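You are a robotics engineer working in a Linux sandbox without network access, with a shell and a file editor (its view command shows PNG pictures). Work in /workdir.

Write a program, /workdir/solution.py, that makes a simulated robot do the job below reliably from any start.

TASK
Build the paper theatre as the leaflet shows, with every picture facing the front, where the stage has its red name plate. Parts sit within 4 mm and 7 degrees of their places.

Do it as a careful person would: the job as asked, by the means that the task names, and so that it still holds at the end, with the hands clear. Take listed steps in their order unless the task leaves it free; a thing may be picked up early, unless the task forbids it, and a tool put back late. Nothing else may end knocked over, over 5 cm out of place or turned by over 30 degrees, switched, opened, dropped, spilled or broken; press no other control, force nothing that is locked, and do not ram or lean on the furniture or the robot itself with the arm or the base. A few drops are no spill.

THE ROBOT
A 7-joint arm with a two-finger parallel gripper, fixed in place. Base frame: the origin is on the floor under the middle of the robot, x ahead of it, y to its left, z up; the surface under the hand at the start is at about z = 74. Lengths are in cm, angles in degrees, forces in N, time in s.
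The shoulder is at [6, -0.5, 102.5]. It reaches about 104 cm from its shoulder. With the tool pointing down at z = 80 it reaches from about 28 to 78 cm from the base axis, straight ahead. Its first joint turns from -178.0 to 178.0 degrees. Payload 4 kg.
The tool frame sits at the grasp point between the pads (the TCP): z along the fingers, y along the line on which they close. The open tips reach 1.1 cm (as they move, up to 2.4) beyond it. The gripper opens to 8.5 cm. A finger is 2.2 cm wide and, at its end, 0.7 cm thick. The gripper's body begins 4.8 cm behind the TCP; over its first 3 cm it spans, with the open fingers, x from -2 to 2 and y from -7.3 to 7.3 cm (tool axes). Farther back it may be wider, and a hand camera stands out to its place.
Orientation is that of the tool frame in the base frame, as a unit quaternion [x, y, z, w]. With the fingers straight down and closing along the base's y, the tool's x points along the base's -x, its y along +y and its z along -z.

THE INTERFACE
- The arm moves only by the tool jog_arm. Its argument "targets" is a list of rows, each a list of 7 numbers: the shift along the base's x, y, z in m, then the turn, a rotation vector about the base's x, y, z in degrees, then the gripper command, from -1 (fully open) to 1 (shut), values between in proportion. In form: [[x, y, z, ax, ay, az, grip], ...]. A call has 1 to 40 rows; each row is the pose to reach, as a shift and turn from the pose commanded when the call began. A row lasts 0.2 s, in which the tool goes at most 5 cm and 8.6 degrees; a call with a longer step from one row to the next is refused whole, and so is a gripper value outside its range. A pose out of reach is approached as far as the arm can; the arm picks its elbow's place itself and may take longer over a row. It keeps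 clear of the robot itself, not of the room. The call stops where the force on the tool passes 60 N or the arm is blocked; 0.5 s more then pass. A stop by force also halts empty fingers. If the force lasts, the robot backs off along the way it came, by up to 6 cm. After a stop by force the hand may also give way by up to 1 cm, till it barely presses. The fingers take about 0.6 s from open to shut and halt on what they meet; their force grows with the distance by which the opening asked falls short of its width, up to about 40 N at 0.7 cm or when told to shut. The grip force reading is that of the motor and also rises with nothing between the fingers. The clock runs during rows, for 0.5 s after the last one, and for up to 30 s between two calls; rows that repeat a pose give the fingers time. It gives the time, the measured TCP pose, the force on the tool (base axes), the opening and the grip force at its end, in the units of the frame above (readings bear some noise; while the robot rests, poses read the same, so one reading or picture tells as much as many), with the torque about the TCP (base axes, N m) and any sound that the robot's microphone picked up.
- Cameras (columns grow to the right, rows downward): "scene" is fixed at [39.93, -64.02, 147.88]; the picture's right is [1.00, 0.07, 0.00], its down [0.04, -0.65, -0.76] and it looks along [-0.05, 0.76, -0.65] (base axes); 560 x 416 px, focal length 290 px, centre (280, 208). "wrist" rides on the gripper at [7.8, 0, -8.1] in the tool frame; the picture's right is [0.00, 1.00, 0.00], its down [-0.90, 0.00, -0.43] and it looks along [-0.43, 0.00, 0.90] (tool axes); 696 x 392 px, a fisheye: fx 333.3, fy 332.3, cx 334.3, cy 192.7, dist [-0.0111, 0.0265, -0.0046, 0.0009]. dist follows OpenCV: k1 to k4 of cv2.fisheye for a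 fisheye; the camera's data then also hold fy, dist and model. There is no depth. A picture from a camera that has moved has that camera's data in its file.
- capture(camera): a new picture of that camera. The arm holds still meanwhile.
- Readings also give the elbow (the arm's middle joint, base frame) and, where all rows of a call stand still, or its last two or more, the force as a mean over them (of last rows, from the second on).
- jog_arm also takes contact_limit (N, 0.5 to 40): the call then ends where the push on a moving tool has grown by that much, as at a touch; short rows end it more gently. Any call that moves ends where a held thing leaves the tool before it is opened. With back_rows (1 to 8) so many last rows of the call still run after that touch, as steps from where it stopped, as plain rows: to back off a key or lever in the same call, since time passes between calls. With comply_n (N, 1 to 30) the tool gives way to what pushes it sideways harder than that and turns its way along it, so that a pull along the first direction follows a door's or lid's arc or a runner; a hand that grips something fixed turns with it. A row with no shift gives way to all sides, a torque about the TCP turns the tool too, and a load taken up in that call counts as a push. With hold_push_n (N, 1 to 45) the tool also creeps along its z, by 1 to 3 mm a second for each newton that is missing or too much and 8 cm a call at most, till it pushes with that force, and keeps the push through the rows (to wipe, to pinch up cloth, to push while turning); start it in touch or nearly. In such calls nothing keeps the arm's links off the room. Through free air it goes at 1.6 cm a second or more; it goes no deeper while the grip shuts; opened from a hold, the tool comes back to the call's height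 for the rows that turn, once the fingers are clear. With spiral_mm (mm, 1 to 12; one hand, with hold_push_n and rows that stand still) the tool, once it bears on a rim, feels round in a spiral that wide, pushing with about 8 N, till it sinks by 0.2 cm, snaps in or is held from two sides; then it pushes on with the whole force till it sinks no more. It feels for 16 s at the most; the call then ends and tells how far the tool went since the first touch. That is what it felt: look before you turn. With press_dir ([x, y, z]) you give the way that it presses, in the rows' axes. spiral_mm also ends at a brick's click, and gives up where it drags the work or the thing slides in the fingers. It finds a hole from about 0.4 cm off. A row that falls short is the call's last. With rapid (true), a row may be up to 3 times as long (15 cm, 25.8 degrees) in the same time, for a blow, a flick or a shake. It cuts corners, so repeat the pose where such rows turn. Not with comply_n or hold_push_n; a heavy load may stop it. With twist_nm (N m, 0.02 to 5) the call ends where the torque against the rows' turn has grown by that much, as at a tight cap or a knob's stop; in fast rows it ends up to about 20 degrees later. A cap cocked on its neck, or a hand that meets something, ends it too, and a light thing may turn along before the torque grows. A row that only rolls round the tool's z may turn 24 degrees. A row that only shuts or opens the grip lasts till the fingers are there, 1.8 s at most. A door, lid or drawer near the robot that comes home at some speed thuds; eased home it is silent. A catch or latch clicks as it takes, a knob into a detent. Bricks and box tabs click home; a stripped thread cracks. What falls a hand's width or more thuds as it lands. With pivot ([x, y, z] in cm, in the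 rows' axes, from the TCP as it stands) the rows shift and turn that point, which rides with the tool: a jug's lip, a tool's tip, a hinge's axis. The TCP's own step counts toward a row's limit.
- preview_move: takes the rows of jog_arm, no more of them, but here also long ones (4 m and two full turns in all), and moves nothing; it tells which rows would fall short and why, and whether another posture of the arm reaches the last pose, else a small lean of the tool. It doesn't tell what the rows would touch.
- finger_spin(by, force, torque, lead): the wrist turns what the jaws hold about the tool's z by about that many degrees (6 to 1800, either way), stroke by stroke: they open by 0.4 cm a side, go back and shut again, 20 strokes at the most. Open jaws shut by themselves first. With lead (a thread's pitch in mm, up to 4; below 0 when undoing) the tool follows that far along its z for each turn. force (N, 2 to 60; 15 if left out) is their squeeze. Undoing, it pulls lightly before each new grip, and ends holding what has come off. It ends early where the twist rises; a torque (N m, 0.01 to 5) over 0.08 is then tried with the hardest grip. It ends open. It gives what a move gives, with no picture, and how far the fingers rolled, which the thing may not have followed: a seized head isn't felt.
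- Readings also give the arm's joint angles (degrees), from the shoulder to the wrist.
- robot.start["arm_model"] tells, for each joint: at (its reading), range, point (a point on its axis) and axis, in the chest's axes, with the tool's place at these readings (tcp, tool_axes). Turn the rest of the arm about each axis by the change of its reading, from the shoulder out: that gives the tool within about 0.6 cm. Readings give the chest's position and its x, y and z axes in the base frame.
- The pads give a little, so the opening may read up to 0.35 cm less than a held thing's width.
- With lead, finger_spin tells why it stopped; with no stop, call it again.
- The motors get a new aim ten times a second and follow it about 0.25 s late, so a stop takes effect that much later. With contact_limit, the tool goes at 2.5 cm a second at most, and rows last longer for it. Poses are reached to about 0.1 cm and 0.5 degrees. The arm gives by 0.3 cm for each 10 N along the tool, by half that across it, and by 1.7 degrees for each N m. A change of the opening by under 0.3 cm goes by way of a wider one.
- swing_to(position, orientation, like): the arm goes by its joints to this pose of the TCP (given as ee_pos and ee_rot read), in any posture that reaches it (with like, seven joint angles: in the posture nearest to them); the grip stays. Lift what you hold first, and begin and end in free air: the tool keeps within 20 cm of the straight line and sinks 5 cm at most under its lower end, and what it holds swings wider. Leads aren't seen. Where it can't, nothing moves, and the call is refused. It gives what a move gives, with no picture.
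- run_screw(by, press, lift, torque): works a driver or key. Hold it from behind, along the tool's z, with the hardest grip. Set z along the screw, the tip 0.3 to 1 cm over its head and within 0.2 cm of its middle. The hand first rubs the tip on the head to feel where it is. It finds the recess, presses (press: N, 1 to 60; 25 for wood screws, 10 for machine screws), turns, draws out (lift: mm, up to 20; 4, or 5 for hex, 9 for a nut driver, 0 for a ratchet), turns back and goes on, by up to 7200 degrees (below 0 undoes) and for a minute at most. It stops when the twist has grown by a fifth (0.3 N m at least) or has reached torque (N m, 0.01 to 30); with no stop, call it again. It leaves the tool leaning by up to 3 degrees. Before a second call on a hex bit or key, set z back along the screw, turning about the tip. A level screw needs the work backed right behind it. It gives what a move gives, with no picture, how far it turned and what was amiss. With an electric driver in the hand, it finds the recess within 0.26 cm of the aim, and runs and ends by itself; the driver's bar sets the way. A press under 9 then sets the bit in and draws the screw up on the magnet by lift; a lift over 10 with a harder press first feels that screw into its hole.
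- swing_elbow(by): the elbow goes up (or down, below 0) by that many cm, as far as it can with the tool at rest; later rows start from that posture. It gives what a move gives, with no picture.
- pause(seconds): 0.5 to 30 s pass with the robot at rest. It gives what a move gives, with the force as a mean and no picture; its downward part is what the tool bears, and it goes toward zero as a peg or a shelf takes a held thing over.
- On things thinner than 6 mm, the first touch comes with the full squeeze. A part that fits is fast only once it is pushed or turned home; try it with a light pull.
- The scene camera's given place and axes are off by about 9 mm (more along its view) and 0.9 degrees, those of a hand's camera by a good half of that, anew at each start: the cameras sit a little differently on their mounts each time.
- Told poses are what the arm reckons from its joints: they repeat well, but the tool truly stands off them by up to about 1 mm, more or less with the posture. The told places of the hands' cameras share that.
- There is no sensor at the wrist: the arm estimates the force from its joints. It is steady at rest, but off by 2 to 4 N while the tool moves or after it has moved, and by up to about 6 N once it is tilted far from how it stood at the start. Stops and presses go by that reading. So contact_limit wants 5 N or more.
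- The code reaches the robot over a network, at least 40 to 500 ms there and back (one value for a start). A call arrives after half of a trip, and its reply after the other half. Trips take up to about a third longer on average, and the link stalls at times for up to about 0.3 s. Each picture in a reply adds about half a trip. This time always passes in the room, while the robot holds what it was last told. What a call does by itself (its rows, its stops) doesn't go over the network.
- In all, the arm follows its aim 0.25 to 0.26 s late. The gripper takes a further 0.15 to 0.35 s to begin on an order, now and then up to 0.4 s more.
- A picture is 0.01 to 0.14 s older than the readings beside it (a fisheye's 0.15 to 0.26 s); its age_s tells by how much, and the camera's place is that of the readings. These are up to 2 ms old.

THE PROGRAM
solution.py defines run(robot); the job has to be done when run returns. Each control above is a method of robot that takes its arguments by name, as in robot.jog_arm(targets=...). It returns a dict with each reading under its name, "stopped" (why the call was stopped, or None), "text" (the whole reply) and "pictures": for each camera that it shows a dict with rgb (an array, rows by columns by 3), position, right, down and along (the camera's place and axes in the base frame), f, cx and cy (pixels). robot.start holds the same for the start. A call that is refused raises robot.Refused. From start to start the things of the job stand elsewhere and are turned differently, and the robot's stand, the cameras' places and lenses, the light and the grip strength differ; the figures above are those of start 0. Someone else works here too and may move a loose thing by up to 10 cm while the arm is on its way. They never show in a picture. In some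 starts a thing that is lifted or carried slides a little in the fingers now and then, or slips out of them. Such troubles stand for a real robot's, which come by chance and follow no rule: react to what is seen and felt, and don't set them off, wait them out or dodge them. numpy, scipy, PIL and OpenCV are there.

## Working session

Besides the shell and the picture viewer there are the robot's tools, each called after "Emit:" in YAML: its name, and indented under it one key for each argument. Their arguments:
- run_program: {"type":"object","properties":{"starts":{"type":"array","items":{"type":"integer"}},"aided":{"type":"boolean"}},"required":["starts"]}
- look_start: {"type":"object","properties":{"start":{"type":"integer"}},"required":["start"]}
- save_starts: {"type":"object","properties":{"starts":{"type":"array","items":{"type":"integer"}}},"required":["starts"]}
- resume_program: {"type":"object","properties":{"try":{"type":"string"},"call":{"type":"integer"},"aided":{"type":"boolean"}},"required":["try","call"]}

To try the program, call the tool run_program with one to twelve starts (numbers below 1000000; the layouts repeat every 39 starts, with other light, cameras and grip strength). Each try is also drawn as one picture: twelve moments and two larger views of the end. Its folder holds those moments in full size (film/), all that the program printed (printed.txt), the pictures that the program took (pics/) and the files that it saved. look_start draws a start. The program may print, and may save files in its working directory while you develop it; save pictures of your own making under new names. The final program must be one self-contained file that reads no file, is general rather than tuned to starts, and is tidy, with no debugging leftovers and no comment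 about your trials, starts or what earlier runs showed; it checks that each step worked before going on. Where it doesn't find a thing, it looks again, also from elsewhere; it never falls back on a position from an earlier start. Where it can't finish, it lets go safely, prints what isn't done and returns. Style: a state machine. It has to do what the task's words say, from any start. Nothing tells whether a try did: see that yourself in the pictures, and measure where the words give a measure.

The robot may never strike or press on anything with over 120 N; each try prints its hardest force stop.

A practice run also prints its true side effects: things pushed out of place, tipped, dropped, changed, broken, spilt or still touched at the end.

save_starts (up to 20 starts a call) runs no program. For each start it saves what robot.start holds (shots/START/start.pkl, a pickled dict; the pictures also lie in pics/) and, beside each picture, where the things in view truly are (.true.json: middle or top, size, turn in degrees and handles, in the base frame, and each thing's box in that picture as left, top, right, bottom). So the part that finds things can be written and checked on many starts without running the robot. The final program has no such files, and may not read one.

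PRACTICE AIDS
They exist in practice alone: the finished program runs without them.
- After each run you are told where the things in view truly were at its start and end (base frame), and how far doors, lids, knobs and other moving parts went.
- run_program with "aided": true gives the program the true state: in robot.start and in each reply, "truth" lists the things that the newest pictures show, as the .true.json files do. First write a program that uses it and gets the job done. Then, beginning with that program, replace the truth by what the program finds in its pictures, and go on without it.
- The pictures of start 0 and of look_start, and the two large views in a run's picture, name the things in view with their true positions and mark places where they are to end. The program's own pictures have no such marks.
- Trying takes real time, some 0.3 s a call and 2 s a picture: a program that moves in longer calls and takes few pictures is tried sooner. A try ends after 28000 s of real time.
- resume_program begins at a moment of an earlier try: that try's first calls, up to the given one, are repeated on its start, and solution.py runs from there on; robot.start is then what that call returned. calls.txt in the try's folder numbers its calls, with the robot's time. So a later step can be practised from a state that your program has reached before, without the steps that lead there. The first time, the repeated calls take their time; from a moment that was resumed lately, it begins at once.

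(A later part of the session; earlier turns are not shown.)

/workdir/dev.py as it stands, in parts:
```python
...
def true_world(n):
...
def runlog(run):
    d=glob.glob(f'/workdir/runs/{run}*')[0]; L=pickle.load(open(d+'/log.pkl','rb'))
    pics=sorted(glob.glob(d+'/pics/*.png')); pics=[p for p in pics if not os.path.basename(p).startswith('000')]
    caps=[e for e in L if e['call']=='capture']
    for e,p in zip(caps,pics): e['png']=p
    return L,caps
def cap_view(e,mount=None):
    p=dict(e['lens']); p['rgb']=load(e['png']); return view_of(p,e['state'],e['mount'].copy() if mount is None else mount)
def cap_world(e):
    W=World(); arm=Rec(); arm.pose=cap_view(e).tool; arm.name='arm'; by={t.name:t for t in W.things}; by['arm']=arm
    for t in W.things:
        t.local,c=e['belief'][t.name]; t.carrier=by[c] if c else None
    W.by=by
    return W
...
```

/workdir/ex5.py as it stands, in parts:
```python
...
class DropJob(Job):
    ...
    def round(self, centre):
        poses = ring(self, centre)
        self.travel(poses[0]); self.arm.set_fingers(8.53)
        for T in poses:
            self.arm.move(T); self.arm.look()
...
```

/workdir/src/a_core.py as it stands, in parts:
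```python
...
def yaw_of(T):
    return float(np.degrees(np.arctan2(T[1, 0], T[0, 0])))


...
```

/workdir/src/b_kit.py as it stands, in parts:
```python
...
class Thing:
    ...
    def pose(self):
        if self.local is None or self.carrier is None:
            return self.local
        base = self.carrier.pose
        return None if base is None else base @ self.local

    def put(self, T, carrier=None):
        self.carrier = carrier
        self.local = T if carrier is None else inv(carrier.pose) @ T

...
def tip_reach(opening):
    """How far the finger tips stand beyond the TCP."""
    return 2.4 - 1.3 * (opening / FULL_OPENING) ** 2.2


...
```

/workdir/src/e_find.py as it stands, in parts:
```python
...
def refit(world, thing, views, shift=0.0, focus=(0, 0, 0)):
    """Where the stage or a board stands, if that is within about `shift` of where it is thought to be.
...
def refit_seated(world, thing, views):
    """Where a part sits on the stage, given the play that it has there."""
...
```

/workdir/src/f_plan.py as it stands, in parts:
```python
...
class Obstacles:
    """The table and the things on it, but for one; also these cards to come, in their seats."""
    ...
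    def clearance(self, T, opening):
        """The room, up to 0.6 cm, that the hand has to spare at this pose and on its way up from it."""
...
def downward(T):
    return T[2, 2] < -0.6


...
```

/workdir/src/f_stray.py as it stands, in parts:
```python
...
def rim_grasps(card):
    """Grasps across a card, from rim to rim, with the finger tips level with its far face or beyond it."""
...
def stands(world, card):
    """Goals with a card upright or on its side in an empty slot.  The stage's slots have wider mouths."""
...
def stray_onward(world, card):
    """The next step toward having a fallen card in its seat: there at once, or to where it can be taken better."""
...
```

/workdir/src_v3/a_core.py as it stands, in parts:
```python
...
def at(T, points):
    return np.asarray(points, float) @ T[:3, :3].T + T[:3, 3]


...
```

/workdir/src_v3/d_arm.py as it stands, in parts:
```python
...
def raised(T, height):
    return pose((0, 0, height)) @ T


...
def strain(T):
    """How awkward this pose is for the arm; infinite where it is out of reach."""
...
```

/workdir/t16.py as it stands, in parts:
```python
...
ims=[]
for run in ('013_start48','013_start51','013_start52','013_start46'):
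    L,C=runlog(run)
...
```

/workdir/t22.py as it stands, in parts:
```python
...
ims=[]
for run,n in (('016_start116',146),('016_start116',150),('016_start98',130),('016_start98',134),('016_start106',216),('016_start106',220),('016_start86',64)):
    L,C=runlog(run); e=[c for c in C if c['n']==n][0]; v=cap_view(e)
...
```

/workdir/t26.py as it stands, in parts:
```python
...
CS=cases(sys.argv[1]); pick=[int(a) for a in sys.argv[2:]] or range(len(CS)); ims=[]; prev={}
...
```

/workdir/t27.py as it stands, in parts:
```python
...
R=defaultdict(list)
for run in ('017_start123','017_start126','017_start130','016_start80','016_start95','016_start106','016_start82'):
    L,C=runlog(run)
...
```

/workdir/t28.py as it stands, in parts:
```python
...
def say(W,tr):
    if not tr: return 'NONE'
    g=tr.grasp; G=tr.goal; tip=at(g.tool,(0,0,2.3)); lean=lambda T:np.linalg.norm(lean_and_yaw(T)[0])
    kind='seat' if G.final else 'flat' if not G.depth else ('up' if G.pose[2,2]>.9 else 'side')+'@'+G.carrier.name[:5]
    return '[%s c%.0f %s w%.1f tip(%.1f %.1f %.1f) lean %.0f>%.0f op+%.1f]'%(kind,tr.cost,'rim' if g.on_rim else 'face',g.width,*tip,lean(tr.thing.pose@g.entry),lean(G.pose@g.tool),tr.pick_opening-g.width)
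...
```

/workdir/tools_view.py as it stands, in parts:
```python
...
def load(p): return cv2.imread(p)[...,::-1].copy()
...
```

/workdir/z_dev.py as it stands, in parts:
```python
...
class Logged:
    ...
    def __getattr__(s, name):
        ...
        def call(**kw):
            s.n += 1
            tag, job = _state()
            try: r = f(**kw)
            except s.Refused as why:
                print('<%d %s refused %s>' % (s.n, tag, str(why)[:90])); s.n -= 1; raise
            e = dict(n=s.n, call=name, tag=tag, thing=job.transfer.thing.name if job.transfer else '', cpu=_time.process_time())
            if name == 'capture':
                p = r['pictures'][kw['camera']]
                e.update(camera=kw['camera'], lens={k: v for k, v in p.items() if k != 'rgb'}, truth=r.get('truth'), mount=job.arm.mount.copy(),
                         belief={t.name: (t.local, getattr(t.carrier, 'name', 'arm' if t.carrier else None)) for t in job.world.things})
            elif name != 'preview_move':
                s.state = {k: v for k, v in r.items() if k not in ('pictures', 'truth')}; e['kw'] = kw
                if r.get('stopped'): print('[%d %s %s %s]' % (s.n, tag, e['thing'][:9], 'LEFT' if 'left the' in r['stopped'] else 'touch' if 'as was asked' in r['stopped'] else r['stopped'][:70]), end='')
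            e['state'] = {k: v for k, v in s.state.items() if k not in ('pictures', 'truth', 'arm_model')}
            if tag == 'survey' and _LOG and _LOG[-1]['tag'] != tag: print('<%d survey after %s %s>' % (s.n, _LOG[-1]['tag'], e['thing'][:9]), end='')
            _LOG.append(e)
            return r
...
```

```bash
cd /workdir && cat t28.py t26.py drops.py sub.py && cat ex5.py
```

```text
from t26 import *
def say(W,tr):
    if not tr: return 'NONE'
    g=tr.grasp; G=tr.goal; tip=at(g.tool,(0,0,2.3)); lean=lambda T:np.linalg.norm(lean_and_yaw(T)[0])
    kind='seat' if G.final else 'flat' if not G.depth else ('up' if G.pose[2,2]>.9 else 'side')+'@'+G.carrier.name[:5]
    return '[%s c%.0f %s w%.1f tip(%.1f %.1f %.1f) lean %.0f>%.0f op+%.1f]'%(kind,tr.cost,'rim' if g.on_rim else 'face',g.width,*tip,lean(tr.thing.pose@g.entry),lean(G.pose@g.tool),tr.pick_opening-g.width)
def chain(W,th):
    out=[]
    for k in range(4):
        tr=stray_onward(W,th); out.append(say(W,tr))
        if not tr or tr.goal.final: break
        th.put(tr.goal.pose)
    return ' '.join(out)
if __name__=='__main__':
  for i in pick:
    run,name,caps,t=CS[i]
    if (run,name) not in prev or 'beam' in name: continue
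    W=cap_world(caps[0]); th=W.by[name]; th.put(prev[run,name]); t0=time.process_time()
    print(i,name,chain(W,th),'cpu %.0f'%(time.process_time()-t0),flush=True)
from drops import *
CS=cases(sys.argv[1]); pick=[int(a) for a in sys.argv[2:]] or range(len(CS)); ims=[]; prev={}
try: prev=pickle.load(open('strays.pkl','rb'))
except Exception: pass
def scene(i):
    run,name,caps,t=CS[i]; W=cap_world(caps[0]); V=[cap_view(e) for e in caps]
    for j in range(i):
        if CS[j][0]==run and (run,CS[j][1]) in prev: W.by[CS[j][1]].put(prev[run,CS[j][1]])
    for s in (W.stage,*W.boards.values()):
        near=nearest(V,s.pose[:3,3],3)
        f=refit(W,s,near,0.8) if near else Fit(None)
        if convincing(f): s.put(f.pose)
    return W,V,W.by[name],np.mean([v.camera[:2,3] for v in V],0)
if __name__=='__main__':
  for i in pick:
    run,name,caps,t=CS[i]
    if not t or t['centre'][2]<70: continue
    W,V,th,centre=scene(i); t0=time.process_time(); f=find_stray(W,th,V,centre)
    if f.pose is None: print(i,name,'none'); continue
    c=at(f.pose,(th.solids[0].low+th.solids[0].high)/2); err=np.linalg.norm(c-t['centre']); tilt=np.degrees(np.arccos(f.pose[2,2]))
    print(i,name,'m%.2f n%d err %.2f tilt %.0f/%d front_z %.1f off %.0f cpu %.0f'%(f.match,f.count,err,tilt,t['tilt'],-f.pose[2,1],np.linalg.norm(centre-t['centre'][:2]),time.process_time()-t0),flush=True)
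    if err<0.5: prev[run,name]=f.pose
  pickle.dump(prev,open('strays.pkl','wb'))
# deliberate drop cases: list of (run, name, captures, truth)
from t20 import *
def cases(pattern='017_*'):
    out=[]
    for d in sorted(glob.glob('/workdir/runs/'+pattern)):
        run=os.path.basename(d); L,C=runlog(run); cur=None
        for e in C:
            if e['tag']=='round':
                if cur is None: cur=[]; out.append([run,e['thing'],cur])
                cur.append(e)
            else: cur=None
    for c in out:
        run,name,caps=c; W=cap_world(caps[0]); th=W.by[name]
        tn=RN.get(name) or ('roof beam' if 'beam' in name else name.split()[1]+' wing')
        ts={tuple(t['centre']):t for e in caps for t in e['truth'] if t['name']==tn}
        known=[at(o.pose,(o.solids[0].low+o.solids[0].high)/2) for o in W.things if o.pose is not None and o is not th and o.name.split()[-1]==name.split()[-1]]
        known+=[np.array(p[3]['centre']) for p in out if len(p)>3 and p[0]==run and p[3] and p[3]['name']==tn]
        ts=[t for t in ts.values() if all(np.linalg.norm(k-t['centre'])>1.5 for k in known)]
        c.append(ts[0] if ts else None)
    return out
if __name__=='__main__':
    ims=[]
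    for i,(run,name,caps,t) in enumerate(cases(sys.argv[1])):
        print(i,run[4:],name,t and (t['centre'],t['tilt']),len(caps))
        if not t or t['centre'][2]<70: continue
        V=[cap_view(e) for e in caps]; v=min(V,key=lambda v:np.linalg.norm(v.project(np.array(t['centre']))-(334,140)))
        u=v.project(np.array(t['centre'])); im=cv2.getRectSubPix(np.clip(v.rgb,0,255).astype(np.uint8),(170,150),tuple(map(float,u)))
        ims.append(label(up(im,1.6),'%d %s'%(i,name)))
    save('v/a.png',mont(ims,6))
def sub(path, old, new):
    s=open(path).read(); assert s.count(old)==1,(path,old,s.count(old)); open(path,'w').write(s.replace(old,new))
def between(path, a, b, new):
    s=open(path).read(); i=s.index(a); j=s.index(b,i) if b else len(s); open(path,'w').write(s[:i]+new+s[j:])

def ring(job, centre, z=97.0, radius=13.0):
    az = bearing(tool_pose((*centre, z), 0)); out = []
    obstacles = Obstacles(job.world, None)
    yaws = az - 30 - 60 * np.arange(6)
    if job.arm.reading['joint angles'][6] < 0: yaws = yaws[::-1]
    for yaw in yaws:
        T = camera_pose((*(centre - radius * heading(yaw)), z + 8), yaw)
        while obstacles.clearance(within_reach(T, 0.6), 8.5) < 0.55: T = raised(T, 2.0)
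        out.append(within_reach(raised(T, 1.0), 0.6))
    return out
class DropJob(Job):
    def drop(self, rng):
        arm = self.arm; goal = self.transfer.carrier.pose @ self.transfer.goal @ inv(self.held.local)
        climb, end = self.overhead(arm.pose), self.overhead(goal)[-1]
        line = [P for P in plumb_line(raised(goal, 3), end[2, 3] - 1.0)[::-1]]
        poses = arm.path([*climb, climb[-1], end, *line], 4.5, 8.0)
        far = np.cumsum([0] + [np.linalg.norm((b - a)[:3, 3]) + 0.5 for a, b in zip(poses, poses[1:])])
        k = int(np.searchsorted(far, rng.uniform(0, far[-1] * 0.92)))
        if k > 20: arm.jog(poses[:k - 10]); poses = poses[k - 10:]; k = 10
        O = arm.pose; part = poses[:k + 3]; w = self.transfer.grasp.width
        rows = [[*((T[:3, 3] - O[:3, 3]) / 100).tolist(), *turn_of(T @ inv(O)).tolist(), 1.0 if i < k else 1 - 2 * (w + 0.9) / 8.53] for i, T in enumerate(part + part[-1:] * 3)]
        arm.held_width = None; arm.take(arm.robot.jog_arm(targets=rows)); arm.opening = w + 0.9
        self.held.put(None); self.held = None
        return part[min(k + 1, len(part) - 1)][:2, 3]
    def round(self, centre):
        poses = ring(self, centre)
        self.travel(poses[0]); self.arm.set_fingers(8.53)
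        for T in poses:
            self.arm.move(T); self.arm.look()
def run(robot):
    job = DropJob(robot); W = job.world; rng = np.random.default_rng(int(abs(robot.start['ee_pos'][1]) * 1000))
    state = job.survey
    while state != job.choose: state = state()
    for thing in W.cards[:-1] + W.beams + [W.crest]:
        try:
            if thing in W.beams:
                if posture(thing.pose) != 'upright': continue
                side = 1 if thing is W.beams[0] else -1
                job.transfer = best_transfer(W, thing, [(W.stage, beam_seat(side), 0)])
            else: job.transfer = card_transfer(W, thing)
            if not job.transfer: continue
            state = job.approach
            while state not in (job.carry, job.choose): state = state()
            if state == job.choose: continue
            if thing in W.beams or thing is W.crest or rng.random() < 0.5:
                job.round(job.drop(rng))
            else:
                while state not in (job.verify, job.choose):
                    state = state()
                    if job.misses > 2: raise Blocked()
        except (Blocked, Moved, Slipped, Unfinished, robot.Refused) as why:
            print(thing.name, type(why).__name__, end=' ')
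            job.arm.held_width = None
            if job.held: job.held.put(None); job.held = None
            job.arm.set_fingers(job.arm.width + 1.0)
            if isinstance(why, Slipped): job.round(job.arm.pose[:2, 3])
```

```bash
cd /workdir && cat dev.py t18.py t20.py t21.py; cat tools_view.py
```

```text
import glob, time, json, os
for _f in sorted(glob.glob('/workdir/src/[a-y]_*.py')): exec(compile(open(_f).read(),_f,'exec'))
from tools_view import *
np.set_printoptions(precision=3,suppress=True,linewidth=200)
def view_of(p,state,mount):
    T=pose(state['ee_pos']); T[:3,:3]=told_tool_axes(p); return View(p,T,state['width'],mount)
def draw(view,items,s=2):
    im=up(np.clip(view.rgb,0,255).astype(np.uint8),s)
    for edges,T,solids in items:
        tr=Trace(view,edges,T,solids,2)
        if not len(tr.uv): continue
        o,c=tr.peaks()
        for uv,oo,cc in zip(tr.uv,o,c):
            cv2.circle(im,tuple(int(round(x)) for x in (uv+.5)*s-.5),1,(0,255,0) if abs(oo)<1 and cc>.4 else (255,0,255),-1)
    return im
def truth_of(n):
    T={}
    for c in ('scene','wrist'):
        for t in json.load(open(f'/workdir/shots/{n%39}/pics/000_{c}.true.json'))['things']: T[(t['name'],tuple(t['centre']))]=t
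    return list(T.values())
def dataset(n,run='011'):
    L=pickle.load(open(f'/workdir/runs/{run}_start{n}/log.pkl','rb')); mount=told_mount()
    V=[view_of(r['pictures']['wrist'],r['state'],mount) for r in L]
    for v,r in zip(V,L): v.tag=r['tag']
    T={}
    for r in L:
        for t in r['truth'] or []: T[t['name'] if 'beam' not in t['name'] and 'wing' not in t['name'] else (t['name'],round(t['centre'][0]),round(t['centre'][1]))]=t
    return V,T,mount
DS=(2,4,5,8,15,19,20,22,25,28,35,49)
def beam_truth(t):
    return flat(*t['centre'],t['yaw']+90)
NAMES={'fountain figure':'fountain','armchair figure':'armchair','flower urn figure':'flower urn','dancer figure':'dancer','footlight strip':'footlights','garden backdrop':'backdrop','stage arch':'arch','roof crest':'crest'}
_G={}
def true_world(n):
    W=World(); T=truth_of(n)
    for t in T:
        if t['name']=='theatre stage': W.stage.put(flat(*t['centre'][:2],74,t['yaw']))
        if t['name'] in NAMES:
            c=W.card[NAMES[t['name']]]
            if c.board.pose is None: c.board.put(flat(*t['centre'][:2],74.8,t['yaw'])@inv(c.rack))
    for b,t in zip(W.beams,[t for t in T if t['name']=='roof beam']):
        b.put(beam_truth(t)@pose(turn=(t['tilt'] if t['tilt']>60 else 0,0,0)))
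    for b,T in zip(W.beams,pickle.load(open('/workdir/beams.pkl','rb')).get(n%39,())): b.put(T)
    W.leaflet.put(W.stage.pose@pose((0,0,-200)))
    for c in W.cards+W.beams:
        if c.name not in _G: _G[c.name]=(face_grasps if c in W.cards else beam_grasps)(c)
        c.grasps=_G[c.name]
    return W
def describe(tr):
    if not tr: return 'NONE'
    g=tr.grasp.tool; tip=at(g,(0,0,2.4))
    return ('skew ' if len(tr.grasp.slacks)==1 else '')+'%s c%.1f tip(%.1f %.1f %.1f) dir%s op%.1f/%.1f'%(tr.thing.name,tr.cost,*tip,np.round(g[:3,2],1).tolist(),tr.pick_opening,tr.release_opening)
def plan_image(W,title='',S=5.0,extra=()):
    im=np.full((int(120*S),int(85*S),3),255,np.uint8)
    P=lambda p:(int((p[0]-10)*S),int((75-p[1])*S))
    for r in (50,60,70): cv2.circle(im,P(SHOULDER),int(r*S),(200,200,255),1)
    for th in W.things:
        if th.pose is None or th.pose[2,3]<0: continue
        for s,T in th.placed_solids():
            c=at(T,list(product(*zip(s.low,s.high)))); h=cv2.convexHull(np.array([P(p) for p in c]))
            cv2.polylines(im,[h],True,(200,0,0) if th in W.beams else (0,120,0) if th in W.cards else (0,0,0),1)
        if th in W.beams: cv2.putText(im,th.name[0]+posture(th.pose)[0],P(at(th.pose,(-7,0,0))),0,.4,(200,0,0),1)
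    cv2.circle(im,P(at(W.stage.pose,(0,-8.4,0))),3,(255,0,0),-1)
    cv2.putText(im,title,(5,20),0,.7,(0,0,0),2)
    return im
class Rec: pass
def runlog(run):
    d=glob.glob(f'/workdir/runs/{run}*')[0]; L=pickle.load(open(d+'/log.pkl','rb'))
    pics=sorted(glob.glob(d+'/pics/*.png')); pics=[p for p in pics if not os.path.basename(p).startswith('000')]
    caps=[e for e in L if e['call']=='capture']
    for e,p in zip(caps,pics): e['png']=p
    return L,caps
def cap_view(e,mount=None):
    p=dict(e['lens']); p['rgb']=load(e['png']); return view_of(p,e['state'],e['mount'].copy() if mount is None else mount)
def cap_world(e):
    W=World(); arm=Rec(); arm.pose=cap_view(e).tool; arm.name='arm'; by={t.name:t for t in W.things}; by['arm']=arm
    for t in W.things:
        t.local,c=e['belief'][t.name]; t.carrier=by[c] if c else None
    W.by=by
    return W
def label(im,t):
    im=im.copy(); cv2.putText(im,t,(5,18),0,.6,(255,0,0),2); return im
# kinematic stand-in: runs the state machine with perfect sight, checks paths for collisions and reach
from dev import *
import dev
LEAF=pickle.load(open('leaf.pkl','rb'))
def leaflet_truth(n):
    if n in LEAF: return flat(*LEAF[n]['centre'][:2],74,LEAF[n]['yaw'])@pose((0,-9.65,0))
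    p=start(n); return None
class Fake:
    class Refused(Exception): pass
    def __init__(s,n):
        st=start(n); s.T=pose(st['ee_pos']); s.T[:3,:3]=Rotation.from_quat(st['ee_rot']).as_matrix(); s.w=8.53; s.notes={}; s.rows=0; s.calls=0; s.start=s.read(); s.n=n
    def read(s): return {'ee_pos':s.T[:3,3].copy(),'ee_rot':Rotation.from_matrix(s.T[:3,:3]).as_quat(),'width':s.w,'stopped':None,'joint angles':[0]*7}
    def note(s,k,v):
        f=sys._getframe(); names=[]
        while f:
            if isinstance(f.f_locals.get('self'),Job): names.append(f.f_code.co_name)
            f=f.f_back
        k=(names[-1],s.job.transfer.thing.name if s.job.transfer else '',k); s.notes[k]=min(v,s.notes.get(k,99))
    def check(s,T,free):
        J=s.job; W=J.world
        j=joints_for(T); D=np.linalg.norm(wrist_of(T))
        if D>73.3: s.note('reach',73.3-D)
        if j[5]>115.5: s.note('j6',115.5-j[5])
        if abs(j[6])>174: s.note('j7',174-abs(j[6]))
        if j[3]>143: s.note('j4',143-j[3])
        pts=at(T,hand_cloud(round(s.w,1))[0]); held=None
        if J.held and J.held.local is not None:
            e=J.held.edges[::3,0]; held=at(T@J.held.local,e)
        for th in W.things:
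            if th.pose is None or th is J.held: continue
            for sol,P in th.placed_solids():
                b=inv(P)
                if np.linalg.norm(P[:3,3]-T[:3,3])>55: continue
                d=sol.distance(at(b,pts)).min()
                if d<(0.3 if th is W.leaflet else -0.02) and not (J.transfer and th is J.transfer.thing and not free): s.note('hand>'+th.name,d)
                if held is not None:
                    d=sol.distance(at(b,held)).min()
                    if d<(0.3 if th is W.leaflet else -0.05) and th not in (J.transfer.carrier,J.origin[0]) and not ('beam' in th.name+J.held.name and J.transfer.carrier is W.stage and T[2,3]<92): s.note('load>'+th.name,d)
    def jog_arm(s,targets,**kw):
        O=s.T; s.calls+=1; assert 1<=len(targets)<=40; last=O
        for r in targets:
            T=pose(turn=r[3:6])@O; T[:3,3]=O[:3,3]+np.array(r[:3])*100; s.rows+=1
            assert np.linalg.norm(T[:3,3]-last[:3,3])<=5.001 and np.linalg.norm(turn_of(T@inv(last)))<=8.6,(r,)
            w=4.265*(1-r[6]); J=s.job
            s.w=max(w,J.transfer.grasp.width) if J.transfer and (J.held or sys._getframe(2).f_code.co_name=='grip') else w
            if np.abs(T-last).max()>1e-6:
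                M=T.copy(); M[:3,3]=(T[:3,3]+last[:3,3])/2
                s.check(T,'contact_limit' not in kw and sys._getframe(3).f_code.co_name!='release')
            last=T
        s.T=last; return s.read()
    def swing_to(s,position,orientation,like):
        s.T=pose(position); s.T[:3,:3]=Rotation.from_quat(orientation).as_matrix(); return s.read()
def run_fake(n,resurvey=False):
    R=Fake(n); g=dev.__dict__
    g['card_grasps_']=g.get('card_grasps_',g['card_grasps']); 
    class J(Job):
        def __init__(s,robot):
            s.arm,s.world=Arm(robot),true_world(n); s.views,s.tries=[],Counter(); s.calibrated=True; s.transfer=s.held=s.origin=s.failure=None; s.misses=0
            L=leaflet_truth(n)
            if L is not None: s.world.leaflet.put(L)
            s.arm.look=lambda:None; robot.job=s; s.seq=[]
        def locate(s,*a): pass
        def sight(s,*a): pass
        def check_hold(s,*a): pass
        def find_parts(s): s.tries['find all the parts']=0; return s.carry if s.held else s.choose
        def release(s):
            if s.transfer.carrier is not s.world.stage: s.seq.append(s.transfer.thing.name[0]+':'+posture(s.transfer.goal)[0])
            return Job.release(s)
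    g['refit']=lambda W,t,*a,**k:Fit(t.pose,1,100,(1,1,1)); g['refit_seated']=lambda W,t,v:Fit(t.pose,1,100,(1,1,1))
    old=g['Job']; job=J(R); g['Job']=lambda r:job
    try: g['run'](R)
    finally: g['Job']=old
    print(n,'calls',R.calls,'rows',R.rows,job.seq,'' if leaflet_truth(n) is not None else 'NOLEAF',['%s/%s/%s %.1f'%(*k,v) for k,v in R.notes.items()],flush=True)
if __name__=='__main__':
    for n in map(int,sys.argv[1:]): run_fake(n)
# in-hand pose of the held thing by truth, per look: offset of true centre from belief, in the tool frame
from dev import *
RN={v:k for k,v in NAMES.items()}
def true_of(e,th):
    name=RN.get(th.name) or ('roof beam' if 'beam' in th.name else th.name.split()[1]+' wing')
    c=at(th.pose,(th.solids[0].low+th.solids[0].high)/2); ts=[t for t in e['truth'] or [] if t['name']==name]
    return (min(ts,key=lambda t:np.linalg.norm(c-t['centre'])),c) if ts else (None,c)
if __name__=='__main__':
  for run in sys.argv[1:]:
    L,C=runlog(run); print(run,'grip',np.median([e['state']['grip_force'] for e in C if e['tag']=='align'])); last=None; 
    for e in C:
        W=cap_world(e); th=W.by.get(e['thing'])
        if th is None or getattr(th.carrier,'name','')!='arm': continue
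        t,c=true_of(e,th)
        if t is None: continue
        d=W.by['arm'].pose[:3,:3].T@(np.array(t['centre'])-c); key=(e['thing'],)
        if last is None or last[0]!=key: last=(key,d,t['tilt']); 
        if np.linalg.norm(d-last[1])>0.22 or abs(t['tilt']-last[2])>=2 and 'beam' not in e['thing'] and e['tag']!='carry':
            print('  ',e['n'],e['tag'],e['thing'],'was',last[1].round(2),last[2],'now',d.round(2),'tilt',t['tilt']); last=(key,d,t['tilt'])
# all calls of one transfer with the true in-hand offset
from t20 import *
run,name=sys.argv[1],sys.argv[2]; lim=int(sys.argv[3]) if len(sys.argv)>3 else 30
L,C=runlog(run); k=0
for e in L:
    if e['thing']!=name or e['tag'] in('approach','survey') and len(sys.argv)<5: continue
    s=e['state']; k+=1
    if k>lim: break
    if e['call']=='capture':
        W=cap_world(e); th=W.by[name]
        t,c=true_of(e,th) if th.pose is not None else (None,None)
        d=W.by['arm'].pose[:3,:3].T@(np.array(t['centre'])-c) if t else None
        print(e['n'],e['tag'],'look',None if d is None else (d.round(2),t['tilt'],t['yaw'],t['size']),getattr(th.carrier,'name',''))
    else: print(e['n'],e['tag'],e['call'],len(e['kw'].get('targets',[])),'t%.1f'%s['clock'],s['ee_pos'],'w',s['width'],'g',s['grip_force'],'F',s['ft_force'],(s['stopped'] or '')[:30])
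import pickle, cv2, numpy as np, sys
def mont(ims, cols):
    h=max(i.shape[0] for i in ims); w=max(i.shape[1] for i in ims)
    rows=(len(ims)+cols-1)//cols
    M=np.zeros((rows*h,cols*w,3),np.uint8)
    for k,i in enumerate(ims):
        M[(k//cols)*h:(k//cols)*h+i.shape[0],(k%cols)*w:(k%cols)*w+i.shape[1]]=i
    return M
def up(i,s): return cv2.resize(i,None,fx=s,fy=s,interpolation=cv2.INTER_CUBIC)
def save(p,i): cv2.imwrite(p,i[...,::-1])
def load(p): return cv2.imread(p)[...,::-1].copy()
def start(n): return pickle.load(open(f'/workdir/shots/{n}/start.pkl','rb'))
def grid(im,ur,vr,s,full=False):
    im=im.copy()
    for u in range(int(np.ceil(ur[0])),int(ur[1])+1):
        x=int(round((u-ur[0])*s)); cv2.line(im,(x,0),(x,8),(0,0,255),1); cv2.putText(im,str(u),(x-6,22),0,0.4,(0,0,255),1)
        for v in range(int(np.ceil(vr[0])),int(vr[1])+1):
            if full: cv2.circle(im,(x,int(round((vr[1]-v)*s))),1,(0,0,255),-1)
    for v in range(int(np.ceil(vr[0])),int(vr[1])+1):
        y=int(round((vr[1]-v)*s)); cv2.line(im,(0,y),(8,y),(0,0,255),1); cv2.putText(im,str(v),(10,y+4),0,0.4,(0,0,255),1)
    return im
```

```bash
cd /workdir && export OMP_NUM_THREADS=1 OPENBLAS_NUM_THREADS=1 && cat > t29.py <<'E'
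from dev import *
W=true_world(0)
for c in W.cards:
    G=rim_grasps(c); out=Counter()
    for g in G:
        z=g.tool[:3,2]; tip=at(g.tool,(0,0,tip_reach(g.width)))
        low=abs(tip[1]+np.sign(z[1])*1.1*np.hypot(z[0],z[2]))
        if z[1]>0 and low<0.2: out[(int(round(np.degrees(np.arcsin(-z[2])))),int(round(np.degrees(np.arcsin(z[0])))))]+=1
    print(c.name,len(G),dict(out))
E
timeout 300 python3 t29.py
```

```text
fountain 3716 {(0, 0): 78, (0, 15): 14, (0, -15): 14, (0, 30): 14, (0, -30): 14, (0, 45): 14, (0, -45): 14, (0, 55): 14, (0, -55): 14, (-15, 0): 42, (15, 0): 42, (-30, 0): 40, (30, 0): 40, (-45, 0): 40, (45, 0): 40, (-55, 0): 40, (55, 0): 40}
armchair 3408 {(0, 0): 72, (0, 15): 18, (0, -15): 18, (0, 30): 14, (0, -30): 14, (0, 45): 14, (0, -45): 14, (0, 55): 14, (0, -55): 14, (-15, 0): 34, (15, 0): 34, (-30, 0): 32, (30, 0): 32, (-45, 0): 32, (45, 0): 32, (-55, 0): 32, (55, 0): 32}
flower urn 3012 {(0, 0): 66, (0, 15): 6, (0, -15): 6, (0, 30): 6, (0, -30): 6, (0, 45): 6, (0, -45): 6, (0, 55): 6, (0, -55): 6, (-15, 0): 32, (15, 0): 32, (-30, 0): 32, (30, 0): 32, (-45, 0): 32, (45, 0): 32, (-55, 0): 32, (55, 0): 32}
footlights 3980 {(0, 0): 86, (0, 15): 46, (0, -15): 46, (0, 30): 46, (0, -30): 46, (0, 45): 46, (0, -45): 46, (0, 55): 46, (0, -55): 46}
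dancer 2460 {(0, 0): 58, (-15, 0): 30, (15, 0): 30, (-30, 0): 28, (30, 0): 28, (-45, 0): 28, (45, 0): 28, (-55, 0): 28, (55, 0): 28}
backdrop 0 {}
left tree 3770 {(0, 0): 74, (0, 15): 6, (0, -15): 6, (0, 30): 6, (0, -30): 6, (0, 45): 6, (0, -45): 6, (0, 55): 6, (0, -55): 6, (-15, 0): 54, (15, 0): 54, (-30, 0): 58, (30, 0): 58, (-45, 0): 58, (45, 0): 58, (-55, 0): 58, (55, 0): 58}
right tree 3770 {(0, 0): 74, (0, 15): 6, (0, -15): 6, (0, 30): 6, (0, -30): 6, (0, 45): 6, (0, -45): 6, (0, 55): 6, (0, -55): 6, (-15, 0): 54, (15, 0): 54, (-30, 0): 58, (30, 0): 58, (-45, 0): 58, (45, 0): 58, (-55, 0): 58, (55, 0): 58}
left column 4218 {(0, 0): 82, (-15, 0): 72, (15, 0): 72, (-30, 0): 74, (30, 0): 74, (-45, 0): 74, (45, 0): 74, (-55, 0): 74, (55, 0): 74}
right column 4218 {(0, 0): 82, (-15, 0): 72, (15, 0): 72, (-30, 0): 74, (30, 0): 74, (-45, 0): 74, (45, 0): 74, (-55, 0): 74, (55, 0): 74}
arch 9420 {(0, 0): 170, (0, 15): 66, (0, -15): 66, (0, 30): 70, (0, -30): 70, (0, 45): 70, (0, -45): 70, (0, 55): 70, (0, -55): 70, (-15, 0): 112, (15, 0): 112, (-30, 0): 116, (30, 0): 116, (-45, 0): 116, (45, 0): 116, (-55, 0): 116, (55, 0): 116}
crest 6044 {(0, 0): 114, (0, 15): 106, (0, -15): 106, (0, 30): 106, (0, -30): 106, (0, 45): 106, (0, -45): 106, (0, 55): 106, (0, -55): 106}
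```

```bash
cd /workdir && python3 - <<'E'
import json
for t in json.load(open('shots/0/pics/000_scene.true.json'))['things']: print(t['name'],t['size'],t['centre'])
E
```

```text
theatre stage [20.8, 16.8, 2.6] [57.3, 4.6, 75.3]
fountain figure [4.1, 0.2, 6.9] [48.1, 33.7, 78.2]
armchair figure [4.1, 0.2, 6.4] [48.0, 40.1, 78.0]
flower urn figure [3.6, 0.2, 6.3] [54.1, 33.8, 78.0]
dancer figure [3.6, 0.2, 7.8] [54.0, 40.2, 78.7]
footlight strip [13.2, 0.2, 3.8] [60.1, 37.1, 76.7]
garden backdrop [19.0, 0.2, 12.8] [65.2, -20.5, 81.2]
tree wing [5.2, 0.2, 12.4] [51.9, -15.0, 81.0]
tree wing [5.2, 0.2, 12.4] [51.6, -25.2, 81.0]
column wing [4.0, 0.2, 12.4] [45.1, -14.2, 81.0]
column wing [4.0, 0.2, 12.4] [44.8, -25.6, 81.0]
stage arch [19.6, 0.2, 12.8] [58.3, -20.3, 81.2]
roof beam [1.2, 14.2, 2.2] [40.5, 32.9, 75.1]
roof beam [1.2, 14.2, 2.2] [42.8, 2.4, 75.1]
roof crest [18.8, 0.2, 4.8] [66.6, 33.0, 77.2]
figure board [24.0, 26.0, 1.9] [56.7, 32.8, 74.9]
```

```bash
cd /workdir && export OMP_NUM_THREADS=1 OPENBLAS_NUM_THREADS=1 && cat > t30.py <<'E'
from t28 import *
i=pick[0]; run,name,caps,t=CS[i]
W=cap_world(caps[0]); th=W.by[name]; th.put(prev[run,name])
print('start',th.pose[:3,3],th.pose[2,:3], 'stage',W.stage.pose[:3,3],yaw_of(W.stage.pose))
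tr=stray_onward(W,th); print(say(W,tr), tr.goal.pose[:3,3], tr.goal.cost); th.put(tr.goal.pose)
ob=Obstacles(W,th); C=Counter()
for g in th.grasps:
    if g.tool[2,2]<-0.6 and downward(th.pose@g.entry):
        T=th.pose@g.entry; s=strain(T); r=ob.clearance(T,g.width+1.2)
        E=W.stage.pose@th.seat@g.tool
        C[(np.isfinite(s), round(r,1), np.isfinite(strain(E)), round(ob.clearance(E,g.width+0.7),1))]+=1
print(C)
S=stands(W,th); print([(g.carrier.name[:5],g.pose[:2,3].round(0).tolist(),round(g.pose[2,2])) for g in S])
tr=stray_onward(W,th); print(say(W,tr), tr.goal.pose[:3,3], tr.goal.cost)
E
timeout 500 python3 t30.py '017_*' 0 2>&1 | sed 's/np\.\(True_\|False_\|float64\)/\1/g'
```

```text
start [59.039 -3.775 76.624] [-0.078  0.997  0.024] stage [57.947 -1.12  73.993] -95.1570339215527
[flat c25 rim w6.4 tip(0.9 -0.7 3.1) lean 5>0 op+2.0] [42.302 33.048 74.869] 21.925557238347494
Counter({(False_, float64(-0.5), False_, float64(-0.2)): 12, (False_, float64(-0.0), False_, float64(-0.3)): 9, (False_, float64(-0.5), False_, float64(-0.6)): 6, (False_, float64(-0.7), False_, float64(-0.7)): 5, (False_, float64(-0.3), False_, float64(-0.7)): 5, (False_, float64(-0.0), False_, float64(-1.4)): 5, (False_, float64(0.0), False_, float64(-0.2)): 5, (False_, float64(-0.0), False_, float64(-0.4)): 4, (False_, float64(0.0), False_, float64(-0.1)): 4, (False_, float64(-0.7), False_, float64(-0.1)): 3, (False_, float64(-0.3), False_, float64(-0.1)): 3, (False_, float64(-0.7), False_, float64(-1.4)): 3, (False_, float64(-0.3), False_, float64(-1.4)): 3, (False_, float64(-0.5), False_, float64(-1.4)): 3, (False_, float64(-0.7), False_, float64(0.0)): 2, (False_, float64(-0.3), False_, float64(0.0)): 2, (False_, float64(-0.5), False_, float64(-0.9)): 2, (False_, float64(-0.5),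 False_, float64(-1.2)): 2, (False_, float64(-0.5), False_, float64(-1.3)): 2, (False_, float64(-0.5), False_, float64(-0.4)): 2, (False_, float64(-0.5), False_, float64(-0.7)): 2, (False_, float64(-0.2), False_, float64(-1.2)): 2, (False_, float64(-0.1), False_, float64(-1.3)): 2, (False_, float64(-0.5), False_, float64(-0.5)): 2, (False_, float64(-0.2), False_, float64(-0.2)): 2, (False_, float64(-0.7), False_, float64(-0.3)): 1, (False_, float64(-0.3), False_, float64(-0.3)): 1, (False_, float64(-0.7), False_, float64(-0.6)): 1, (False_, float64(-0.3), False_, float64(-0.6)): 1, (False_, float64(-0.7), False_, float64(-0.5)): 1, (False_, float64(-0.3), False_, float64(-0.5)): 1, (False_, float64(-0.7), False_, float64(-0.9)): 1, (False_, float64(-0.3), False_, float64(-0.9)): 1, (False_, float64(-0.7), False_, float64(-0.2)): 1, (False_, float64(-0.3), False_, float64(-0.2)): 1, (False_, float64(-0.7), False_, float64(-1.2)): 1, (False_, float64(-0.3), False_, float64(-1.2)): 1, (False_, float64(-0.7), False_, float64(-1.3)): 1, (False_, float64(-0.3), False_, float64(-1.3)): 1, (False_, float64(-0.6), False_, float64(-0.7)): 1, (False_, float64(-0.4), False_, float64(-1.0)): 1, (False_, float64(-0.6), False_, float64(-1.0)): 1, (False_, float64(-0.4), False_, float64(-1.3)): 1, (False_, float64(-0.7), False_, float64(0.3)): 1, (False_, float64(-0.3), False_, float64(0.3)): 1, (False_, float64(0.0), False_, float64(-0.6)): 1, (True_, float64(-0.6), False_, float64(-1.3)): 1, (True_, float64(-0.4), False_, float64(-1.6)): 1, (False_, float64(-0.5), False_, float64(-1.0)): 1})
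[('figur', [47.0, 26.0], 1), ('figur', [47.0, 26.0], 1), ('figur', [47.0, 32.0], 1), ('figur', [47.0, 32.0], 1), ('stage', [59.0, -4.0], 1), ('stage', [59.0, -4.0], 1), ('figur', [53.0, 26.0], 1), ('figur', [53.0, 26.0], 1), ('stage', [51.0, -0.0], 1), ('stage', [51.0, -0.0], 1), ('stage', [51.0, 3.0], 0), ('stage', [50.0, -4.0], 0), ('stage', [50.0, -4.0], 0), ('stage', [51.0, 3.0], 0), ('stage', [56.0, -1.0], 1), ('stage', [56.0, -1.0], 1), ('stage', [65.0, -2.0], 1), ('stage', [65.0, -2.0], 1), ('stage', [65.0, 1.0], 0), ('stage', [65.0, -5.0], 0), ('stage', [65.0, -5.0], 0), ('stage', [65.0, 1.0], 0), ('stage', [63.0, 6.0], 1), ('stage', [63.0, 6.0], 1), ('stage', [61.0, -9.0], 1), ('stage', [61.0, -9.0], 1), ('stage', [60.0, 6.0], 1), ('stage', [60.0, 6.0], 1), ('stage', [59.0, -8.0], 1), ('stage', [59.0, -8.0], 1)]
[flat c24 rim w6.4 tip(0.6 -0.7 3.1) lean 0>0 op+2.0] [42.302 33.048 74.869] 21.925557238347494
```

```bash
cd /workdir && export OMP_NUM_THREADS=1 OPENBLAS_NUM_THREADS=1 && ls runs/016_start80 && tail -c 1500 runs/016_start80/printed.txt; cat > t31.py <<'E'
from dev import *
for run in ('013_start46','016_start86','016_start98'):
    L,C=runlog(run)
    for e in L:
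        if e['call']!='capture' and 'left the' in (e['state']['stopped'] or ''): print(run,e['n'],e['state']['width'],e['state']['stopped'][:200],e['state']['ee_pos'])
for run in ('016_start80','016_start106'):
    L,C=runlog(run); out=[]
    for e in C:
        if e['tag']=='verify':
            W=cap_world(e); v=cap_view(e); th=W.by[e['thing']]
            f=refit(W,W.stage,[v],0,(*th.local[:2,3],8)); W.stage.put(f.pose)
            f=refit_seated(W,th,[v]); s='%s n%d m%.2f %s'%(th.name[:9],f.count,f.match,np.round(f.support,2))
            th.local=raised(th.local,0.45); f=refit_seated(W,th,[v]); print(s,'| raised: m%.2f %s dz %.2f'%(f.match,np.round(f.support,2),f.pose[2,3]-th.pose[2,3]))
E
timeout 500 python3 t31.py; cat ex4.py | head -40
```

```text
calls.txt
film
film.png
log.pkl
pics
printed.txt
solution.py
[183 insert left tree touch]<324 survey after align second be><344 survey after align second be>The theatre is built.
clock 741.8 cpu 48 calls 438
013_start46 239 0.0 stopped in row 12: the held thing left the tool; the commanded pose is now the measured one [61.84, 11.73, 102.68]
016_start86 65 0.0 stopped in row 7: the held thing left the tool; the commanded pose is now the measured one [57.55, 38.12, 96.79]
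016_start98 148 0.0 stopped in row 18: the held thing left the tool; the commanded pose is now the measured one [57.39, 9.17, 102.32]
fountain n26 m0.93 [0.91 0.96 0.83] | raised: m0.78 [0.7  0.86 0.88] dz -0.02
armchair n24 m0.93 [0.97 0.92 0.87] | raised: m0.85 [0.74 0.93 0.78] dz -0.01
flower ur n30 m0.92 [0.9  0.95 0.91] | raised: m0.79 [0.9  0.78 0.84] dz -0.02
footlight n41 m0.95 [0.97 0.95 0.95] | raised: m0.80 [0.7  0.87 0.75] dz -0.02
dancer n48 m0.84 [0.77 0.88 0.87] | raised: m0.84 [0.93 0.83 0.85] dz -0.02
backdrop n63 m0.97 [0.96 0.96 0.97] | raised: m0.89 [0.96 0.82 0.79] dz -0.01
left tree n51 m0.77 [0.83 0.79 0.93] | raised: m0.73 [0.77 0.74 0.72] dz -0.00
right tre n34 m0.93 [0.85 0.98 0.93] | raised: m0.70 [0.62 0.73 0.9 ] dz -0.02
left colu n48 m0.88 [0.79 0.91 0.99] | raised: m0.81 [0.78 0.78 0.86] dz 0.01
right col n49 m0.90 [0.92 0.94 0.97] | raised: m0.67 [0.6  0.68 0.96] dz -0.03
arch n124 m0.86 [0.88 0.89 0.84] | raised: m0.85 [0.81 0.9  0.92] dz -0.03
first bea n114 m0.61 [0.76 0.53 0.55] | raised: m0.59 [0.78 0.49 0.54] dz -0.07
second be n112 m0.85 [0.82 0.87 0.86] | raised: m0.78 [0.83 0.77 0.8 ] dz -0.16
crest n35 m0.99 [0.99 0.99 0.99] | raised: m0.94 [0.68 0.97 0.97] dz -0.01
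fountain n26 m0.86 [0.91 0.83 0.56] | raised: m0.83 [0.92 0.74 0.88] dz -0.01
armchair n24 m0.89 [0.89 0.87 0.95] | raised: m0.81 [0.74 0.86 0.64] dz -0.01
flower ur n30 m0.87 [0.88 0.88 0.87] | raised: m0.92 [0.96 0.92 0.93] dz -0.02
footlight n41 m0.87 [0.88 0.88 0.93] | raised: m0.84 [0.84 0.86 0.85] dz -0.02
dancer n48 m0.76 [0.83 0.71 0.76] | raised: m0.70 [0.74 0.68 0.81] dz -0.03
backdrop n62 m0.96 [0.97 0.96 0.97] | raised: m0.91 [0.91 0.94 0.98] dz -0.01
left tree n68 m0.72 [0.67 0.75 0.76] | raised: m0.75 [0.85 0.77 0.86] dz 0.00
right tre n66 m0.73 [0.61 0.77 0.87] | raised: m0.53 [0.48 0.58 0.65] dz -0.02
left colu n59 m0.71 [0.7  0.73 0.92] | raised: m0.73 [0.72 0.75 0.94] dz -0.00
right col n59 m0.74 [0.71 0.79 0.98] | raised: m0.62 [0.66 0.53 0.08] dz -0.00
arch n124 m0.73 [0.81 0.76 0.84] | raised: m0.68 [0.86 0.64 0.69] dz -0.03
first bea n103 m0.80 [0.98 0.73 0.76] | raised: m0.77 [0.98 0.68 0.73] dz -0.13
second be n92 m0.82 [0.61 0.88 0.88] | raised: m0.82 [0.6  0.88 0.89] dz -0.15
crest n34 m0.96 [0.65 0.99 0.99] | raised: m0.93 [0.51 0.98 0.94] dz -0.00

import pickle
def restore(robot, run, n):
    L = pickle.load(open(f'/workdir/runs/{run}/log.pkl', 'rb'))
    e = [e for e in L if e['call'] == 'capture' and e['n'] <= n + 1][-1]
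    job = Job(robot); by = {t.name: t for t in job.world.things}; by['arm'] = job.arm
    for t in job.world.things:
        t.local, c = e['belief'][t.name]; t.carrier = by[c] if c else None
        if c == 'arm': job.held = t
    job.arm.mount[:] = e['mount']
    job.arm.grip = [x for x in L if x['call'] == 'jog_arm' and x['n'] <= n][-1]['kw']['targets'][-1][6]
    return job
def run(robot):
    job = restore(robot, '013_start42', 111); arm = job.arm; W = job.world; card = job.held
    goal = lambda: W.stage.pose @ card.seat @ inv(card.local)
    foot = card.local[:3, 3]
    def measure():
        arm.reading = robot.pause(seconds=0.5)
        v = arm.look(); T = W.stage.pose.copy(); T[2, 3] = 74
        f = fit(W.edges(W.stage), T, [v], W.hiders(W.stage), (1, 1, .1, .1, .1, 3), (6, 4, 3, 2))
        P = flat(0, 0, 0, yaw_of(f.pose)); P[:3, 3] = at(f.pose, card.seat[:3, 3]) - at(P, card.seat[:3, 3])
        W.stage.put(P); return (inv(P @ card.seat) @ card.pose)[:3, 3], f.match
    job.descend(raised(goal(), TAB + 1.2))
    for limit, zig, off in [(8, 0, 0), (18, 0, 0), (18, 0, .08), (18, 0, -.08), (18, 0, .16), (18, 0, -.16), (10, .12, .08), (10, .12, -.08), (10, .12, .16), (10, .12, -.16), (25, 0, .13), (25, 0, -.13)]:
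        side = W.stage.pose[:3, 1]
        for gap in (0.7, 0.25):
            measure(); arm.steer(pose(side * off) @ raised(goal(), TAB + gap), foot)
        d, m = measure(); before = W.stage.pose.copy(); start = arm.pose
        if zig:
            way = [pose(side * zig * s) @ raised(start, -z) for s, z in ((0, .2), (1, .27), (-1, .37), (1, .47), (0, .6), (0, d[2] + .1))]
        else: way = [raised(start, -d[2] - .1)]
        arm.move(*way, step=0.25, contact_limit=float(limit)); st = bool(arm.reading['stopped']); F = arm.reading['ft_force']
        d2, m2 = measure()
        print('lim %d zig %.2f off %+.2f: before y%+.2f x%+.2f m%.2f -> y%+.2f z%.2f stop %d F%s stage %+.2f' % (limit, zig, off, d[1], d[0], m, d2[1], d2[2], st, F, (inv(before) @ W.stage.pose)[1, 3]))
        arm.move(raised(arm.pose, TAB + 1.2 - d2[2]), step=0.7)
```

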